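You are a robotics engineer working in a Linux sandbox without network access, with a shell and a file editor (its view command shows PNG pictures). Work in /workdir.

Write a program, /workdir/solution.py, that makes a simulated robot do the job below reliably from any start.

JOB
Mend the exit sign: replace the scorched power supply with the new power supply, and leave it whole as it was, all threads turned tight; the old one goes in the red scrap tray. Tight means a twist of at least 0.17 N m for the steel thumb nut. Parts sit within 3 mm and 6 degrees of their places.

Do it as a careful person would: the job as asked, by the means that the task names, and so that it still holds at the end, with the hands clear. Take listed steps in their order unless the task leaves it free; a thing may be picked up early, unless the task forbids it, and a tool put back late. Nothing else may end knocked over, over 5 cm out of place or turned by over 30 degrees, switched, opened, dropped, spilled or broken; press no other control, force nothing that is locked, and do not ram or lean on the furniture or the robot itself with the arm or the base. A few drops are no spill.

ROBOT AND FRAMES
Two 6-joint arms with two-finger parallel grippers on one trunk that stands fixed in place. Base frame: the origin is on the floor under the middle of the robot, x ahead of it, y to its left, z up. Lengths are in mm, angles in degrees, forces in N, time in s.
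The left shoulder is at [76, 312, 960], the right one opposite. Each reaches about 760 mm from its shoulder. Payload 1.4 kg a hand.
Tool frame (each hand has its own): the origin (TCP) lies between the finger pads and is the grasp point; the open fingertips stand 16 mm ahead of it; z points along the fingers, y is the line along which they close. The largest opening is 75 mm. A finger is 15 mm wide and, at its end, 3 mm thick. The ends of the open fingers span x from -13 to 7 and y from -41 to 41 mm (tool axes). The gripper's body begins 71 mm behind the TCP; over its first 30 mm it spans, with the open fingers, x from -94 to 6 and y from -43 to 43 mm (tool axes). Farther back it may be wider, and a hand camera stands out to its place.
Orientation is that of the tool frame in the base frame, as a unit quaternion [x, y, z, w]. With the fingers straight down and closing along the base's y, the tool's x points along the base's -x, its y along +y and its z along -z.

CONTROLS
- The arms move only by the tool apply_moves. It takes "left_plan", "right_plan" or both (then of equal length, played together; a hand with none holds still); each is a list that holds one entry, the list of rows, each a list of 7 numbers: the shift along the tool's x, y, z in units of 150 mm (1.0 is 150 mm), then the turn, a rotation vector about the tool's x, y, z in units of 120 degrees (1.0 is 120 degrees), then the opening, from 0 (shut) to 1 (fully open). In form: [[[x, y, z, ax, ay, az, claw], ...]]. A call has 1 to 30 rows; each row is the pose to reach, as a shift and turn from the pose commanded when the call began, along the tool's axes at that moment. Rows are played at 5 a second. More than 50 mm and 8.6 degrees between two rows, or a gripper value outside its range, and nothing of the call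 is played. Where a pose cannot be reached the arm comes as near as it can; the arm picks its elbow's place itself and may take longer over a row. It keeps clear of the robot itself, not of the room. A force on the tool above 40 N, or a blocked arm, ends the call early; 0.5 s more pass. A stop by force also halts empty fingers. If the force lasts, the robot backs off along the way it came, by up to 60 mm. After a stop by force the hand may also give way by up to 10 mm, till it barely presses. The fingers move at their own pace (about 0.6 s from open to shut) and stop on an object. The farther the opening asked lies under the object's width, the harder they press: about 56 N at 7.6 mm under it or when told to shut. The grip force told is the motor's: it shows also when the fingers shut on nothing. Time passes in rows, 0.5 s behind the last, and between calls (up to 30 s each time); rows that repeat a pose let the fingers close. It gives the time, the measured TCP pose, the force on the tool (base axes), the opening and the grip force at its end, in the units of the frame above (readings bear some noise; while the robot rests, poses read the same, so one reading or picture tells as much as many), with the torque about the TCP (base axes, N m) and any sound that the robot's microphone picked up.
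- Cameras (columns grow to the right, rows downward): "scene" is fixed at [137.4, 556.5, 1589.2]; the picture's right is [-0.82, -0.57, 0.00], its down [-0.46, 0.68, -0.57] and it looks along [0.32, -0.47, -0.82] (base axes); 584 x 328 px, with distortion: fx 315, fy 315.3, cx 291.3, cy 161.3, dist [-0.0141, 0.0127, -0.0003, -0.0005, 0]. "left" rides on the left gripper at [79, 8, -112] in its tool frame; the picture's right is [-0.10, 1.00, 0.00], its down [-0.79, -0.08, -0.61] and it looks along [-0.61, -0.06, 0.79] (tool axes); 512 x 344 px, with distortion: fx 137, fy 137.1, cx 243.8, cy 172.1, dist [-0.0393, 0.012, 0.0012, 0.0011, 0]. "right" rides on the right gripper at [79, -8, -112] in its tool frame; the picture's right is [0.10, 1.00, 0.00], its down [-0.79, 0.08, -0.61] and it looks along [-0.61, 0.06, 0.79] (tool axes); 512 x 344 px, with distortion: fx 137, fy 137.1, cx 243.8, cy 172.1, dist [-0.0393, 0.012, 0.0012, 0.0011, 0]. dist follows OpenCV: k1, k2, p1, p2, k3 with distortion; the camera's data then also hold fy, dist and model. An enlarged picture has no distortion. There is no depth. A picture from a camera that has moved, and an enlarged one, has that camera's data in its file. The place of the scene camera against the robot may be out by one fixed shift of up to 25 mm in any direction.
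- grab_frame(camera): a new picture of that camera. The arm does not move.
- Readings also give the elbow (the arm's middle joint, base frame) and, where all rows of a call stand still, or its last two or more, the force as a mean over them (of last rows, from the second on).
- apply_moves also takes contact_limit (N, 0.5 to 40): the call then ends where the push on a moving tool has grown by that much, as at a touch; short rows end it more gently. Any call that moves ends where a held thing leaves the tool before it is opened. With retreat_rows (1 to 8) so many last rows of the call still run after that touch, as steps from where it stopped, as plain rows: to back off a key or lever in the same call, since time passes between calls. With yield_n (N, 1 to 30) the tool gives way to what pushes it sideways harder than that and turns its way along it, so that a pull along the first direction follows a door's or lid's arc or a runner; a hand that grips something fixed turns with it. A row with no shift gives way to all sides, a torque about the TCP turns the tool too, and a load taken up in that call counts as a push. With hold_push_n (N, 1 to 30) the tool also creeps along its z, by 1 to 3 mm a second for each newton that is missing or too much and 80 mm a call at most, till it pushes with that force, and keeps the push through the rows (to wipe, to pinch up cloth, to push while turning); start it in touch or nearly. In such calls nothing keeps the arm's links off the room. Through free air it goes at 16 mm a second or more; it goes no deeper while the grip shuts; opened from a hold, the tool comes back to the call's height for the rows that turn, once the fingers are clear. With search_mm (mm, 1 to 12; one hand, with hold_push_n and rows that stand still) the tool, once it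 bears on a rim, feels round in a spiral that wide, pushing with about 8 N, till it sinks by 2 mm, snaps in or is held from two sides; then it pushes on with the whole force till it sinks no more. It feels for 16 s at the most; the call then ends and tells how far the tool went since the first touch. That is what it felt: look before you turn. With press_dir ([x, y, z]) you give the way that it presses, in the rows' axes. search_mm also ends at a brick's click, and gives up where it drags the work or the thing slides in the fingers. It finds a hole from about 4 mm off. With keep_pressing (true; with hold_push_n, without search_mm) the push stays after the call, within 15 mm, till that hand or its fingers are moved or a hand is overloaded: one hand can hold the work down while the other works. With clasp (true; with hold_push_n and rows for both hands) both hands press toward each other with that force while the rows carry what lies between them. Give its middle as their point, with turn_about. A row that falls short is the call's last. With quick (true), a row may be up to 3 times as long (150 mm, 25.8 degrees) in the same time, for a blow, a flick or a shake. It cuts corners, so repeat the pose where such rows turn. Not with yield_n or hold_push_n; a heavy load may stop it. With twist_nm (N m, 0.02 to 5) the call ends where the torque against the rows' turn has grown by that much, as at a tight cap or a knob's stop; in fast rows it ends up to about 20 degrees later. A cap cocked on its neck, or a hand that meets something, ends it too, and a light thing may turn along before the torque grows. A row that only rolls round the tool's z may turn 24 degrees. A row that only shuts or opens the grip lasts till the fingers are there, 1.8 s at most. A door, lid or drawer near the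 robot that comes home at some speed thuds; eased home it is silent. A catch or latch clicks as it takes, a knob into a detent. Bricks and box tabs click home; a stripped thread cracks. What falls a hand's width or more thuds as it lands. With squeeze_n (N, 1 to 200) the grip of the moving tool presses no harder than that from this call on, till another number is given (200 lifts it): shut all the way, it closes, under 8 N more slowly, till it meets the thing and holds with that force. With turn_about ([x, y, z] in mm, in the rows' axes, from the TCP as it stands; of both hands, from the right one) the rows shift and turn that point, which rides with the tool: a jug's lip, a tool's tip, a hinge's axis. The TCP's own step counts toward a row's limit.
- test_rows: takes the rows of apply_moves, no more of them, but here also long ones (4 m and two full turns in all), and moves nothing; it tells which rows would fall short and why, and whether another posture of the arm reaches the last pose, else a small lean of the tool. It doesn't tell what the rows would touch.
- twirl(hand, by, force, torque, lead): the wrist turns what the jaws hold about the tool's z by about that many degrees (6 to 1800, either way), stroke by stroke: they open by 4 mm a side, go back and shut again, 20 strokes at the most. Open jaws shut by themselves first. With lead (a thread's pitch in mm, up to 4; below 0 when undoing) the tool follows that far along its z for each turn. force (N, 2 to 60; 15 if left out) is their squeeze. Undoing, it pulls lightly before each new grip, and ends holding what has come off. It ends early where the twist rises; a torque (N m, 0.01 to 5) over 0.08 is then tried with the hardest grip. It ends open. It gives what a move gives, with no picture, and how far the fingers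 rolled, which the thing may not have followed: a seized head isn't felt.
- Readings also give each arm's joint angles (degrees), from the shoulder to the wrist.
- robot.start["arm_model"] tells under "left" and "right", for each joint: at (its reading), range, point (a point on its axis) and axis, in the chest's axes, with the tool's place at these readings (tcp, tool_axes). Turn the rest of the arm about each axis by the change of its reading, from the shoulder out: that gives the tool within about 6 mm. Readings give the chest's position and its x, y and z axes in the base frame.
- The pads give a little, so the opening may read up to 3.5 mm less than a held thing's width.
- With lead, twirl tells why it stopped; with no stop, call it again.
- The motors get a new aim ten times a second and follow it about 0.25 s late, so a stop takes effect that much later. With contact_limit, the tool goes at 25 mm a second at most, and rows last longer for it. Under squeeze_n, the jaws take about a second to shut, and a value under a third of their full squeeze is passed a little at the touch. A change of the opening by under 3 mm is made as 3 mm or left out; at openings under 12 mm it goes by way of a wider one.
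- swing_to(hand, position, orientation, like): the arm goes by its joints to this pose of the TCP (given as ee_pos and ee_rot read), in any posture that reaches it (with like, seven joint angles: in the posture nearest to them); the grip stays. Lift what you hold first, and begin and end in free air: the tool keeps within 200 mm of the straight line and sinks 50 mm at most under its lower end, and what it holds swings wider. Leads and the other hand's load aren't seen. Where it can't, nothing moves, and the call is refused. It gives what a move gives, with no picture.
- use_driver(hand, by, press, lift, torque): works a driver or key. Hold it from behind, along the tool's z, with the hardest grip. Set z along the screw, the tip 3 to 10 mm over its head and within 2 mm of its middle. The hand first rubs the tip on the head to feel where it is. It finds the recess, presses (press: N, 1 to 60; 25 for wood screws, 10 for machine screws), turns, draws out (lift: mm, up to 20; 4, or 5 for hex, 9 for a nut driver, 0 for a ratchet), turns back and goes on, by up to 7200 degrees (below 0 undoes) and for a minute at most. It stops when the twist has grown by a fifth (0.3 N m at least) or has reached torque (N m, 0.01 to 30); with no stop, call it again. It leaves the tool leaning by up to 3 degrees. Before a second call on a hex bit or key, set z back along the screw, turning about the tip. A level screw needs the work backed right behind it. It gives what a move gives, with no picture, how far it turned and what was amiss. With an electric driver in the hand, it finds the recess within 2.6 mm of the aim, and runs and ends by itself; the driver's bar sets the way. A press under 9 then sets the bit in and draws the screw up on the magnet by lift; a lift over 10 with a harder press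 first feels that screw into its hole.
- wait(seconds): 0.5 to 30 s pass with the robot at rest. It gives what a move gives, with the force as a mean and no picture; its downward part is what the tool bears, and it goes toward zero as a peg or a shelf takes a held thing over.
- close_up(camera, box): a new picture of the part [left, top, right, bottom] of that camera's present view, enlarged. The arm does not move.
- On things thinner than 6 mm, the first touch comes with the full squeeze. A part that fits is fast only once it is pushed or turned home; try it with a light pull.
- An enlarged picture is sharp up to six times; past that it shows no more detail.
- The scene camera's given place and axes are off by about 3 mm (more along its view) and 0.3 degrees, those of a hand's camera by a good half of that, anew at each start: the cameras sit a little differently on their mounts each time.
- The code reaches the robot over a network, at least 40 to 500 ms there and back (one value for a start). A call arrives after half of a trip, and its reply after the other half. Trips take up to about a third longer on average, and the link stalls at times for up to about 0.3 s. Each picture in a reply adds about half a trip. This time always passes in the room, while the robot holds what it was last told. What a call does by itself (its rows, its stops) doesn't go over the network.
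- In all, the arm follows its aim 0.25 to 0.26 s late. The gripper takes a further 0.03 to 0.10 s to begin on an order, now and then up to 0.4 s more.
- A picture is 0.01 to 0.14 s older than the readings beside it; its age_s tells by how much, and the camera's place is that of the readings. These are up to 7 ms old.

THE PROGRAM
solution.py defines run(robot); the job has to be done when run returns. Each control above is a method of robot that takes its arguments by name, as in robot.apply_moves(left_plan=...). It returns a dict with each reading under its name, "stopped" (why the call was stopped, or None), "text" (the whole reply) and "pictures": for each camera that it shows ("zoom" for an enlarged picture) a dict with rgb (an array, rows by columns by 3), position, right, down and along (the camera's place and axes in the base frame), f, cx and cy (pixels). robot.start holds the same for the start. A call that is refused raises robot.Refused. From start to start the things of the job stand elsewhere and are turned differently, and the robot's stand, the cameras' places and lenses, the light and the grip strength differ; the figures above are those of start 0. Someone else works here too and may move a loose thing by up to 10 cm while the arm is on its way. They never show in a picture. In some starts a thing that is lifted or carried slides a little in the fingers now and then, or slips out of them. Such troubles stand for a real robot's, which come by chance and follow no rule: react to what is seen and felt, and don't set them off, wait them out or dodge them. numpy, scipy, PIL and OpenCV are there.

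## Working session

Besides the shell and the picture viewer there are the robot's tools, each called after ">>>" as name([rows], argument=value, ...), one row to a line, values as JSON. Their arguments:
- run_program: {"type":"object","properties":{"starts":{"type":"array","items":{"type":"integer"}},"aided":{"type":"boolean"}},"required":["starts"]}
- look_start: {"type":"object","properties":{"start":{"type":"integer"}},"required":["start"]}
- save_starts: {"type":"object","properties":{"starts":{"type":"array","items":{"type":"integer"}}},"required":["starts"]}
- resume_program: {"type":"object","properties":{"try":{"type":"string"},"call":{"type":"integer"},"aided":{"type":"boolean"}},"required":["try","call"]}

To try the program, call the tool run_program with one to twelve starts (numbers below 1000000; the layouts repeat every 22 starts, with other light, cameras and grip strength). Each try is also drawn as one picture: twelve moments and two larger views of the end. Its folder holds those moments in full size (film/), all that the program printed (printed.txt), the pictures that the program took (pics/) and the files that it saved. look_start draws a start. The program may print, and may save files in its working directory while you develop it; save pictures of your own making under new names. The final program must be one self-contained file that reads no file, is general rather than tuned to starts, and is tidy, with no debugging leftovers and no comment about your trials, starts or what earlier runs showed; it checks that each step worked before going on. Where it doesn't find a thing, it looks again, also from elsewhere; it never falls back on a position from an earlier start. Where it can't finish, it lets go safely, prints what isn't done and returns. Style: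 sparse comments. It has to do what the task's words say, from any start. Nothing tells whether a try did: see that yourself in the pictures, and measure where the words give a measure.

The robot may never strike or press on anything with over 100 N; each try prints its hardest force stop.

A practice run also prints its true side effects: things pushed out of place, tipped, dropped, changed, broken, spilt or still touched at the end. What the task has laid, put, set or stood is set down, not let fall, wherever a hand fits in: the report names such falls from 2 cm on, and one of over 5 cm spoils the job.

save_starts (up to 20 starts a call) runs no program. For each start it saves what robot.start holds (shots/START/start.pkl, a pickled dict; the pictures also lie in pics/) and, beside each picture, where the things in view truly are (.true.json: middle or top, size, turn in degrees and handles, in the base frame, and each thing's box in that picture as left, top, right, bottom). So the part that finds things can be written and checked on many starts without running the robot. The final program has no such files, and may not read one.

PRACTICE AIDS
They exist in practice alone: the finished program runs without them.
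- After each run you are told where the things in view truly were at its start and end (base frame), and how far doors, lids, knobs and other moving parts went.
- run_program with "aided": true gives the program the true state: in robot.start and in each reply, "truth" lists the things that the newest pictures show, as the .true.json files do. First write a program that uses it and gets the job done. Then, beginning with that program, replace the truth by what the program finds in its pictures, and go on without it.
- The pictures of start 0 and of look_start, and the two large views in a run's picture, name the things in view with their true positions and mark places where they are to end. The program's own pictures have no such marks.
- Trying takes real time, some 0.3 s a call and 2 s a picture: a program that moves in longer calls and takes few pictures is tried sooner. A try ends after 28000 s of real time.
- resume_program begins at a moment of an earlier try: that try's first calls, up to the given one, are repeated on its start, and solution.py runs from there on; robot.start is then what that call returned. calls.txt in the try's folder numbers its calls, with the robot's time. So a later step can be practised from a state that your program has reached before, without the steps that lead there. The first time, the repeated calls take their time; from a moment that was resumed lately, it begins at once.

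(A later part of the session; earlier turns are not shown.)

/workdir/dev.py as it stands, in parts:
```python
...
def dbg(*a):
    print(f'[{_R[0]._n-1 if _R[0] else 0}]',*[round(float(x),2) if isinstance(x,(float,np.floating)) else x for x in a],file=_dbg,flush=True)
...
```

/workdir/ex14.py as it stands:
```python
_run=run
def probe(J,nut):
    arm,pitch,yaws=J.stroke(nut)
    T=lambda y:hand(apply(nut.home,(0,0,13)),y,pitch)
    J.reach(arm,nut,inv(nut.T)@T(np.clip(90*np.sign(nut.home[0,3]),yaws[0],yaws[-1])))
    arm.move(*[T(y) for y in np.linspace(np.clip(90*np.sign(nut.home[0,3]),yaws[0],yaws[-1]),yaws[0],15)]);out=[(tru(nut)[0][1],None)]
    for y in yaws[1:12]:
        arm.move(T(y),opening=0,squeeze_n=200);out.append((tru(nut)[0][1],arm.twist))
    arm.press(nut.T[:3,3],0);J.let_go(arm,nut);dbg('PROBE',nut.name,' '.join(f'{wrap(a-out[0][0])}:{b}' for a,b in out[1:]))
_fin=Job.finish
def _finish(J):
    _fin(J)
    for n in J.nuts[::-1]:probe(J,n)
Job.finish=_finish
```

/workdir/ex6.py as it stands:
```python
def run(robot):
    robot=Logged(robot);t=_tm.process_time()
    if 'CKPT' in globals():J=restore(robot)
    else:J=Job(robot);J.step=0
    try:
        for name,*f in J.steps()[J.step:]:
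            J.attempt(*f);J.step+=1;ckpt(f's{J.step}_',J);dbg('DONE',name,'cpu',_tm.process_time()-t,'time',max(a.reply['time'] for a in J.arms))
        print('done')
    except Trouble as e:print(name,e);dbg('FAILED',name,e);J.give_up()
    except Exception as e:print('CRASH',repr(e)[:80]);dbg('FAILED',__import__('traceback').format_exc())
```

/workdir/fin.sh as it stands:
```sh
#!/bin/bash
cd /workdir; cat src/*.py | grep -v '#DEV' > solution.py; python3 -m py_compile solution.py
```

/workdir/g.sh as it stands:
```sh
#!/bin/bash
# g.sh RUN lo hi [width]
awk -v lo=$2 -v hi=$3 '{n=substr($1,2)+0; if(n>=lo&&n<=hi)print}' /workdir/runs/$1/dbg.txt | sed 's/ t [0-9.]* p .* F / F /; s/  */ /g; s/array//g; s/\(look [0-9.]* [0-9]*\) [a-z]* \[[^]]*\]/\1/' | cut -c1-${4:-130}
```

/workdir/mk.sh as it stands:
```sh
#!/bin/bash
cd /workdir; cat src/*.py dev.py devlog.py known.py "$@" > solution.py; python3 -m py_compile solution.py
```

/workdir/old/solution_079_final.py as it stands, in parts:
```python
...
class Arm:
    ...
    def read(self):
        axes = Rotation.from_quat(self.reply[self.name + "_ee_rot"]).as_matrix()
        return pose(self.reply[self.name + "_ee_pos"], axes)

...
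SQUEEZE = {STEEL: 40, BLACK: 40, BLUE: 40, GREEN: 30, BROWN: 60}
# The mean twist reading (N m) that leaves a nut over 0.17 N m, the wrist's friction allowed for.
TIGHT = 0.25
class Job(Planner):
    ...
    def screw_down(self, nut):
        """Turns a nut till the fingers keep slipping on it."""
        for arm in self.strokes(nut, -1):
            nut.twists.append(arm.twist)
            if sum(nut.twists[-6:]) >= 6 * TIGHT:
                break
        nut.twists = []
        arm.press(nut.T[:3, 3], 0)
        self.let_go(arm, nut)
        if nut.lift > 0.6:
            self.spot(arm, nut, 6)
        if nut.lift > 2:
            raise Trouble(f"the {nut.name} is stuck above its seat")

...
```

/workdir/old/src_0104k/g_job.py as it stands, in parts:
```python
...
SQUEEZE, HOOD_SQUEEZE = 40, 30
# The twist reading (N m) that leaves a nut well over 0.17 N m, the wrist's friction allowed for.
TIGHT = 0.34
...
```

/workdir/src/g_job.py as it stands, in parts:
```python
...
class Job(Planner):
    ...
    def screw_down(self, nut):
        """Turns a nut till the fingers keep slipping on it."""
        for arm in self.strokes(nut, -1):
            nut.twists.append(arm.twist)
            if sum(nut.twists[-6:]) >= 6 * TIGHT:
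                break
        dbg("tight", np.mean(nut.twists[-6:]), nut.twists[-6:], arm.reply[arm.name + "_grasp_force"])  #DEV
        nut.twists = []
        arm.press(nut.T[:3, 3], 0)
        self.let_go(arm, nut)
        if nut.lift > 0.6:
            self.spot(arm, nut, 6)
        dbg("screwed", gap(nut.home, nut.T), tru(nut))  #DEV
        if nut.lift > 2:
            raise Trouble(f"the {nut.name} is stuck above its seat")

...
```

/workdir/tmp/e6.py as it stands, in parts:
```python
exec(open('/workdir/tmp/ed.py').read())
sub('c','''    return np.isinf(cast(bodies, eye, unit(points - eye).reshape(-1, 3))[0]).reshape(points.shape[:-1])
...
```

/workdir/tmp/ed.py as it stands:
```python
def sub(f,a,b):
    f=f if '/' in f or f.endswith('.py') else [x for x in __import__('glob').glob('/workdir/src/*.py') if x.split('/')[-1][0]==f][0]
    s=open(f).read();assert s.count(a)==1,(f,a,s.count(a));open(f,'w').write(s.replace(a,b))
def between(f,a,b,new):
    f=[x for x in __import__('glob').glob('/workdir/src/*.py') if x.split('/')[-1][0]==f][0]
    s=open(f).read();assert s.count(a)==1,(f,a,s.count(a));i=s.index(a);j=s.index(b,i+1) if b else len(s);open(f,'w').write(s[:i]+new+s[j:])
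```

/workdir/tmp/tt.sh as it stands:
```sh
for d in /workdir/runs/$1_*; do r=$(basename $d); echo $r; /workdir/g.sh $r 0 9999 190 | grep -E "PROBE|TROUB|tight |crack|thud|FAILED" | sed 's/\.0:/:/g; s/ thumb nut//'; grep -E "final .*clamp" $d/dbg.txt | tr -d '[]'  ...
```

```bash
cd /workdir && cat > tmp/e1.py <<'E'
exec(open('/workdir/tmp/ed.py').read())
sub('g','# The mean twist reading (N m) that','# The twist reading (N m) that')
sub('g','if sum(nut.twists[-6:]) >= 6 * TIGHT:','if sum(twist >= TIGHT for twist in nut.twists[-16:]) >= 6:')
sub('g','dbg("tight", np.mean(nut.twists[-6:]), nut.twists[-6:],','dbg("tight", nut.twists[-12:],')
sub('g','"""Turns a nut till the fingers keep slipping on it."""','"""Turns a nut till it reads tight again and again, with the fingers slipping on it."""')
E
python3 tmp/e1.py && sed -i 's/T=lambda y:hand(apply(nut.home,(0,0,13)),y,pitch)/T=lambda y:pose(nut.home[:3,3])@turn(z=y)@hand((0,-1.5,13),0,pitch)/' ex14.py && ./mk.sh ex6.py ex14.py
```

```text
(no output)
```

>>> run_program(starts=[156,155,146,430965,853434,141], aided=true)

```text
start 156: the program ran to its end; ended at 1409 s after 508 calls; force stops 0; side effects: none; picture: runs/097_start156/film.png
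truly, at the start (base frame, mm): green sign hood middle [515.0, 88.0, 789.0], turned -91.0 degrees; black end clamp middle [518.0, 216.0, 791.0], turned -91.0 degrees; black end clamp middle [512.0, -40.0, 791.0], turned 89.0 degrees; new power supply middle [534.0, 402.0, 757.0], turned -31.0 degrees; steel thumb nut middle [518.0, 222.0, 819.0], turned -91.0 degrees; steel thumb nut middle [511.0, -46.0, 819.0], turned -91.0 degrees; scrap tray top [454.0, -165.0, 749.0], turned -120.0 degrees; blue plug lead middle [406.0, 523.0, 748.0]; red scrap tray middle [454.0, -165.0, 760.0], turned -120.0 degrees; red plug lead middle [409.0, 639.0, 748.0]; blue barrel plug middle [492.0, 488.0, 752.0], turned -91.0 degrees; blue barrel plug middle [494.0, 554.0, 752.0], turned -92.0 degrees; red barrel plug middle [495.0, 603.0, 752.0], turned -91.0 degrees; red barrel plug middle [497.0, 669.0, 752.0], turned -92.0 degrees
truly, at the end (base frame, mm): green sign hood middle [515.0, 88.0, 789.0], turned -91.0 degrees; black end clamp middle [517.0, 216.0, 791.0], turned -91.0 degrees; black end clamp middle [512.0, -40.0, 791.0], turned 89.0 degrees; new power supply middle [515.0, 88.0, 778.0], turned -92.0 degrees; steel thumb nut middle [518.0, 222.0, 820.0], turned -142.0 degrees; steel thumb nut middle [511.0, -46.0, 820.0], turned -41.0 degrees; scorched power supply middle [442.0, -159.0, 761.0], turned -29.0 degrees; scrap tray top [454.0, -165.0, 749.0], turned -120.0 degrees; exit sign leaflet middle [654.0, 191.0, 894.0], turned -88.0 degrees; blue barrel plug middle [492.0, 488.0, 752.0], turned -91.0 degrees; red scrap tray middle [454.0, -165.0, 760.0], turned -120.0 degrees; blue plug lead middle [406.0, 523.0, 748.0]; blue barrel plug middle [494.0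, 554.0, 752.0], turned -92.0 degrees; red barrel plug middle [495.0, 603.0, 752.0], turned -91.0 degrees; red plug lead middle [409.0, 639.0, 748.0]
done

start 155: the program ran to its end; ended at 1457 s after 536 calls; force stops 0; side effects: none; picture: runs/097_start155/film.png
truly, at the start (base frame, mm): green sign hood middle [512.0, 46.0, 777.0], turned -83.0 degrees; black end clamp middle [497.0, 173.0, 780.0], turned -83.0 degrees; black end clamp middle [527.0, -81.0, 780.0], turned 97.0 degrees; new power supply middle [372.0, 361.0, 745.0], turned -148.0 degrees; steel thumb nut middle [496.0, 179.0, 808.0], turned -83.0 degrees; steel thumb nut middle [528.0, -87.0, 808.0], turned -83.0 degrees; scrap tray top [457.0, -273.0, 737.0], turned -62.0 degrees; blue plug lead middle [342.0, 462.0, 736.0]; red plug lead middle [328.0, 576.0, 736.0]; blue barrel plug middle [424.0, 505.0, 740.0], turned -83.0 degrees; blue barrel plug middle [432.0, 439.0, 740.0], turned -83.0 degrees; red barrel plug middle [419.0, 553.0, 740.0], turned -83.0 degrees; red barrel plug middle [411.0, 619.0, 740.0], turned -83.0 degrees; red scrap tray middle [457.0, -273.0, 748.0], turned -62.0 degrees; exit sign leaflet middle [658.0, 46.0, 882.0], turned -82.0 degrees
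truly, at the end (base frame, mm): green sign hood middle [512.0, 46.0, 777.0], turned -83.0 degrees; black end clamp middle [496.0, 173.0, 780.0], turned -83.0 degrees; black end clamp middle [527.0, -80.0, 780.0], turned 97.0 degrees; new power supply middle [512.0, 46.0, 766.0], turned -83.0 degrees; steel thumb nut middle [496.0, 179.0, 808.0], turned -45.0 degrees; steel thumb nut middle [528.0, -87.0, 808.0], turned -34.0 degrees; scorched power supply middle [453.0, -273.0, 749.0], turned -121.0 degrees; scrap tray top [457.0, -273.0, 737.0], turned -62.0 degrees; exit sign leaflet middle [658.0, 46.0, 882.0], turned -82.0 degrees; blue barrel plug middle [432.0, 439.0, 740.0], turned -83.0 degrees; red scrap tray middle [457.0, -273.0, 748.0], turned -62.0 degrees; blue plug lead middle [342.0, 462.0, 736.0]; blue barrel plug middle [424.0, 505.0, 740.0], turned -83.0 degrees; red barrel plug middle [419.0, 553.0, 740.0], turned -83.0 degrees; red plug lead middle [328.0, 576.0, 736.0]
done

start 146: the program ran to its end; ended at 1406 s after 489 calls; force stops 0; side effects: none; picture: runs/097_start146/film.png
truly, at the start (base frame, mm): green sign hood middle [513.0, 90.0, 782.0], turned -86.0 degrees; black end clamp middle [505.0, 218.0, 784.0], turned -86.0 degrees; black end clamp middle [522.0, -37.0, 784.0], turned 94.0 degrees; new power supply middle [414.0, 292.0, 750.0], turned 40.0 degrees; steel thumb nut middle [504.0, 224.0, 812.0], turned -86.0 degrees; steel thumb nut middle [522.0, -43.0, 812.0], turned -86.0 degrees; scrap tray top [492.0, -197.0, 742.0], turned -107.0 degrees; blue plug lead middle [364.0, 514.0, 741.0]; red plug lead middle [356.0, 629.0, 741.0]; blue barrel plug middle [453.0, 487.0, 745.0],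 turned -86.0 degrees; blue barrel plug middle [448.0, 553.0, 745.0], turned -86.0 degrees; red barrel plug middle [445.0, 601.0, 745.0], turned -86.0 degrees; red scrap tray middle [492.0, -197.0, 753.0], turned -107.0 degrees; red barrel plug middle [441.0, 667.0, 745.0], turned -86.0 degrees; exit sign leaflet middle [659.0, 110.0, 887.0], turned -87.0 degrees
truly, at the end (base frame, mm): green sign hood middle [513.0, 91.0, 782.0], turned -86.0 degrees; black end clamp middle [504.0, 219.0, 784.0], turned -86.0 degrees; black end clamp middle [521.0, -38.0, 784.0], turned 94.0 degrees; new power supply middle [513.0, 90.0, 771.0], turned -87.0 degrees; steel thumb nut middle [504.0, 224.0, 812.0], turned -144.0 degrees; steel thumb nut middle [522.0, -43.0, 812.0], turned 54.0 degrees; scorched power supply middle [488.0, -199.0, 754.0], turned 88.0 degrees; scrap tray top [492.0, -197.0, 742.0], turned -107.0 degrees; exit sign leaflet middle [659.0, 110.0, 887.0], turned -87.0 degrees; blue barrel plug middle [453.0, 487.0, 745.0], turned -86.0 degrees; blue plug lead middle [364.0, 514.0, 741.0]; blue barrel plug middle [448.0, 553.0, 745.0], turned -86.0 degrees; red scrap tray middle [492.0, -197.0, 753.0], turned -107.0 degrees; red barrel plug middle [445.0, 601.0, 745.0], turned -86.0 degrees; red plug lead middle [356.0, 629.0, 741.0]
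done

start 430965: the program ran to its end; ended at 1497 s after 487 calls; force stops 0; side effects: none; picture: runs/097_start430965/film.png
truly, at the start (base frame, mm): green sign hood middle [506.0, 103.0, 794.0], turned -84.0 degrees; black end clamp middle [494.0, 231.0, 796.0], turned -84.0 degrees; black end clamp middle [518.0, -24.0, 796.0], turned 96.0 degrees; new power supply middle [348.0, 182.0, 762.0], turned -141.0 degrees; steel thumb nut middle [493.0, 237.0, 824.0], turned -84.0 degrees; steel thumb nut middle [519.0, -30.0, 824.0], turned -84.0 degrees; scrap tray top [591.0, -170.0, 754.0], turned -81.0 degrees; blue plug lead middle [345.0, 522.0, 753.0]; blue barrel plug middle [434.0, 498.0, 757.0], turned -84.0 degrees; red plug lead middle [334.0, 637.0, 753.0]; blue barrel plug middle [428.0, 563.0, 757.0], turned -84.0 degrees; red barrel plug middle [423.0, 612.0, 757.0], turned -84.0 degrees; red barrel plug middle [417.0, 678.0, 757.0], turned -84.0 degrees; red scrap tray middle [591.0, -170.0, 765.0], turned -81.0 degrees
truly, at the end (base frame, mm): green sign hood middle [506.0, 104.0, 794.0], turned -84.0 degrees; black end clamp middle [493.0, 231.0, 796.0], turned -84.0 degrees; black end clamp middle [518.0, -25.0, 796.0], turned 95.0 degrees; new power supply middle [506.0, 103.0, 783.0], turned -84.0 degrees; steel thumb nut middle [493.0, 237.0, 824.0], turned -143.0 degrees; steel thumb nut middle [519.0, -30.0, 824.0], turned 145.0 degrees; scorched power supply middle [591.0, -171.0, 766.0], turned 69.0 degrees; scrap tray top [591.0, -170.0, 754.0], turned -81.0 degrees; exit sign leaflet middle [646.0, 220.0, 899.0], turned -86.0 degrees; blue barrel plug middle [434.0, 498.0, 757.0], turned -84.0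 degrees; blue plug lead middle [345.0, 522.0, 753.0]; blue barrel plug middle [428.0, 563.0, 757.0], turned -84.0 degrees; red barrel plug middle [423.0, 612.0, 757.0], turned -84.0 degrees; red scrap tray middle [591.0, -170.0, 765.0], turned -81.0 degrees; red plug lead middle [334.0, 637.0, 753.0]
done

start 853434: the program ran to its end; ended at 1296 s after 480 calls; force stops 0; side effects: none; picture: runs/097_start853434/film.png
truly, at the start (base frame, mm): green sign hood middle [483.0, 133.0, 783.0], turned -83.0 degrees; black end clamp middle [468.0, 260.0, 786.0], turned -83.0 degrees; black end clamp middle [498.0, 6.0, 786.0], turned 97.0 degrees; new power supply middle [383.0, 400.0, 751.0], turned -77.0 degrees; steel thumb nut middle [467.0, 266.0, 814.0], turned -83.0 degrees; steel thumb nut middle [499.0, 0.0, 814.0], turned -83.0 degrees; scrap tray top [473.0, -147.0, 743.0], turned -111.0 degrees; blue plug lead middle [313.0, 548.0, 742.0]; red scrap tray middle [473.0, -147.0, 754.0], turned -111.0 degrees; blue barrel plug middle [403.0, 526.0, 746.0], turned -83.0 degrees; red plug lead middle [299.0, 663.0, 742.0]; blue barrel plug middle [395.0, 591.0, 746.0], turned -83.0 degrees; red barrel plug middle [389.0, 640.0, 746.0], turned -83.0 degrees; red barrel plug middle [381.0, 706.0, 746.0], turned -83.0 degrees; exit sign leaflet middle [616.0, 147.0, 888.0], turned -81.0 degrees
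truly, at the end (base frame, mm): green sign hood middle [483.0, 133.0, 783.0], turned -83.0 degrees; black end clamp middle [467.0, 260.0, 786.0], turned -83.0 degrees; black end clamp middle [498.0, 6.0, 786.0], turned 97.0 degrees; new power supply middle [483.0, 133.0, 772.0], turned -83.0 degrees; steel thumb nut middle [467.0, 266.0, 814.0], turned -142.0 degrees; steel thumb nut middle [499.0, 0.0, 814.0], turned -27.0 degrees; scorched power supply middle [472.0, -150.0, 755.0], turned -96.0 degrees; scrap tray top [473.0, -147.0, 743.0], turned -111.0 degrees; exit sign leaflet middle [616.0, 147.0, 888.0], turned -81.0 degrees; blue barrel plug middle [403.0, 526.0, 746.0], turned -83.0 degrees; red scrap tray middle [473.0, -147.0, 754.0], turned -111.0 degrees; blue plug lead middle [313.0, 548.0, 742.0]; blue barrel plug middle [395.0, 591.0, 746.0], turned -83.0 degrees; red barrel plug middle [389.0, 640.0, 746.0], turned -83.0 degrees; red plug lead middle [299.0, 663.0, 742.0]
done

start 141: the program ran to its end; ended at 1329 s after 463 calls; force stops 0; side effects: none; picture: runs/097_start141/film.png
truly, at the start (base frame, mm): green sign hood middle [479.0, -38.0, 783.0], turned -91.0 degrees; black end clamp middle [480.0, 90.0, 785.0], turned -91.0 degrees; black end clamp middle [478.0, -166.0, 785.0], turned 89.0 degrees; new power supply middle [557.0, 268.0, 751.0], turned -59.0 degrees; steel thumb nut middle [481.0, 96.0, 813.0], turned -91.0 degrees; steel thumb nut middle [478.0, -172.0, 813.0], turned -91.0 degrees; scrap tray top [425.0, -353.0, 743.0], turned -77.0 degrees; blue plug lead middle [364.0, 396.0, 742.0]; red plug lead middle [365.0, 511.0, 742.0]; blue barrel plug middle [451.0, 428.0, 746.0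], turned -91.0 degrees; red scrap tray middle [425.0, -353.0, 754.0], turned -77.0 degrees; red barrel plug middle [451.0, 477.0, 746.0], turned -91.0 degrees; blue barrel plug middle [450.0, 362.0, 746.0], turned -91.0 degrees; exit sign leaflet middle [610.0, -141.0, 888.0], turned -87.0 degrees; red barrel plug middle [452.0, 543.0, 746.0], turned -91.0 degrees
truly, at the end (base frame, mm): green sign hood middle [479.0, -37.0, 783.0], turned -91.0 degrees; black end clamp middle [480.0, 91.0, 785.0], turned -90.0 degrees; black end clamp middle [477.0, -166.0, 785.0], turned 90.0 degrees; steel thumb nut middle [481.0, 96.0, 813.0], turned -28.0 degrees; steel thumb nut middle [478.0, -172.0, 813.0], turned -72.0 degrees; scorched power supply middle [423.0, -355.0, 755.0], turned -92.0 degrees; scrap tray top [425.0, -353.0, 743.0], turned -77.0 degrees; exit sign leaflet middle [610.0, -141.0, 888.0], turned -87.0 degrees; blue barrel plug middle [450.0, 362.0, 746.0], turned -91.0 degrees; red scrap tray middle [425.0, -353.0, 754.0], turned -77.0 degrees; blue plug lead middle [364.0, 396.0, 742.0]; blue barrel plug middle [451.0, 428.0, 746.0], turned -91.0 degrees; red barrel plug middle [451.0, 477.0, 746.0], turned -91.0 degrees; red plug lead middle [365.0, 511.0, 742.0]
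done
```

```bash
cd /workdir; bash tmp/tt.sh 097 | cut -c1-130
```

```text
097_start141
[316] tight [-0.07, 0.23, 0.4, 0.19, 0.45, 0.24, 0.27, 0.35, 0.09, 0.37, 0.24, 0.29] 32.6
[410] tight [0.05, 0.36, 0.38, -0.01, 0.36, 0.09, -0.01, 0.31, -0.04, 0.4, 0.03, 0.4] 37.1
[444] PROBE right 0:-0.22 0:0.01 0:-0.14 2:-0.57 10:-0.39 17:-0.23 25:-0.16 33:-0.06 40:-0.07 48:-0.05 55:-0.05
[463] PROBE left 4:-0.41 10:-0.32 18:-0.21 25:-0.12 33:-0.07 40:-0.09 47:-0.04 55:-0.07 62:-0.09 69:-0.09 76:-0.13
clamp 0.51 clamp 0.44 dev -0.8 1.72 lead -3.0 0.04
097_start146
[155] TROUBLE stopped in row 9 (left hand): the held thing left the tool; the commanded pose is now the measured one
[359] tight [0.08, 0.26, 0.23, -0.01, 0.29, 0.03, 0.37, 0.02, 0.28, 0.51, 0.06, 0.39] 36.8
[436] tight [0.03, 0.08, 0.08, 0.25, 0.43, 0.44, -0.01, 0.4, 0.09, 0.44, 0.15, 0.46] 33.5
[470] PROBE right 0:-0.46 5:-0.33 12:-0.29 20:-0.18 28:-0.09 35:-0.05 42:-0.07 49:-0.09 56:-0.07 63:-0.06 71:-0.04
[489] PROBE left 1:-0.07 3:-0.54 11:-0.45 18:-0.29 26:-0.15 33:-0.1 41:-0.06 48:0.01 55:-0.07 62:-0.03 69:-0.07
clamp 0.3 clamp 0.03 dev -3.63 1.5 lead -3.0 3.42
097_start155
[330] tight [0.02, 0.01, 0.09, 0.36, 0.43, 0.17, 0.38, 0.28, 0.16, 0.32, -0.01, 0.36] 30.2
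[415] TROUBLE stopped in row 5 (left hand): the held thing left the tool; the commanded pose is now the measured one
[432] TROUBLE stopped in row 5 (left hand): the held thing left the tool; the commanded pose is now the measured one
[449] TROUBLE stopped in row 4 (left hand): the held thing left the tool; the commanded pose is now the measured one
[466] TROUBLE stopped in row 6 (left hand): the held thing left the tool; the commanded pose is now the measured one
[482] tight [0.01, 0.18, 0.35, 0.28, 0.16, 0.48, -0.02, 0.39, -0.03, 0.57, 0.06, 0.48] 44.0
[517] PROBE right 5:-0.36 13:-0.28 21:-0.14 30:-0.04 37:-0.02 45:-0.05 52:-0.06 59:-0.07 66:-0.07 73:-0.07 80:-0.07
[536] PROBE left 1:-0.31 1:-0.15 1:0.0 1:-0.11 4:-0.51 10:-0.38 18:-0.23 26:-0.15 34:-0.06 42:-0.04 49:-0.04
clamp -0.21 clamp -0.29 dev -3.92 1.51 lead -3.0 1.33
097_start156
[313] tight [0.05, 0.09, 0.3, 0.41, 0.24, 0.32, 0.31, 0.02, 0.29, 0.07, 0.11, 0.34] 36.3
[319] TROUBLE the left is not where it was
[455] tight [0.0, 0.0, 0.07, 0.36, 0.33, 0.01, 0.45, 0.1, 0.38, 0.34, 0.01, 0.37] 32.5
[489] PROBE right 5:-0.45 12:-0.28 19:-0.2 27:-0.05 35:-0.1 42:-0.06 50:-0.07 57:-0.06 65:-0.04 72:-0.07 80:-0.1
[508] PROBE left 0:-0.06 2:-0.35 9:-0.31 17:-0.26 24:-0.11 33:-0.05 40:-0.05 47:-0.08 54:-0.07 61:-0.07 69:-0.09
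clamp -0.04 clamp -0.05 dev -4.21 1.91 lead -3.0 1.96
097_start430965
[129] TROUBLE stopped in row 16 (left hand): the held thing left the tool; the commanded pose is now the measured one
[354] tight [0.05, 0.37, 0.37, 0.19, 0.51, 0.21, 0.37, 0.23, 0.17, 0.38, 0.08, 0.44] 33.4
[434] tight [0.02, 0.06, 0.06, 0.08, 0.09, 0.28, 0.1, 0.45, 0.51, 0.3, 0.5, 0.34] 42.5
[468] PROBE right 5:-0.21 11:-0.28 18:-0.17 26:-0.11 34:-0.06 41:-0.07 48:-0.08 56:-0.1 62:-0.09 69:-0.1 76:-0.05
[487] PROBE left 5:-0.34 12:-0.38 19:-0.21 28:-0.09 35:-0.08 43:-0.05 50:-0.08 57:-0.04 65:-0.04 72:-0.08 79:-0.11
clamp 0.44 clamp -0.24 dev -1.85 2.0 lead -3.0 0.84
097_start853434
[153] TROUBLE stopped in row 8 (left hand): the held thing left the tool; the commanded pose is now the measured one
[326] TROUBLE stopped in row 6 (right hand): the held thing left the tool; the commanded pose is now the measured one
[345] tight [0.0, 0.01, 0.08, 0.01, 0.31, 0.44, 0.37, 0.03, 0.39, 0.07, 0.38, 0.42] 35.8
[427] tight [0.08, 0.06, 0.11, 0.37, 0.43, 0.38, 0.13, 0.48, 0.1, 0.4, 0.18, 0.49] 34.5
[461] PROBE right 1:-0.21 4:-0.63 11:-0.4 18:-0.29 26:-0.26 34:-0.15 42:-0.07 49:-0.06 56:-0.06 63:0.0 70:-0.08
[480] PROBE left 0:-0.04 1:-0.36 6:-0.45 14:-0.45 21:-0.25 29:-0.23 37:-0.11 45:-0.1 52:-0.11 59:-0.04 66:-0.08
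clamp -0.05 clamp 0.49 dev -5.23 1.87 lead -2.3 5.0
```

```bash
cd /workdir && cat fin.sh && grep -n "RETRIES" -r src | head -20
```

```text
#!/bin/bash
cd /workdir; cat src/*.py | grep -v '#DEV' > solution.py; python3 -m py_compile solution.py
src/g_job.py:5:RETRIES = 7
src/g_job.py:109:        for tries_left in range(RETRIES, -1, -1):
src/g_job.py:111:                if tries_left < RETRIES and self.bare.any():
```

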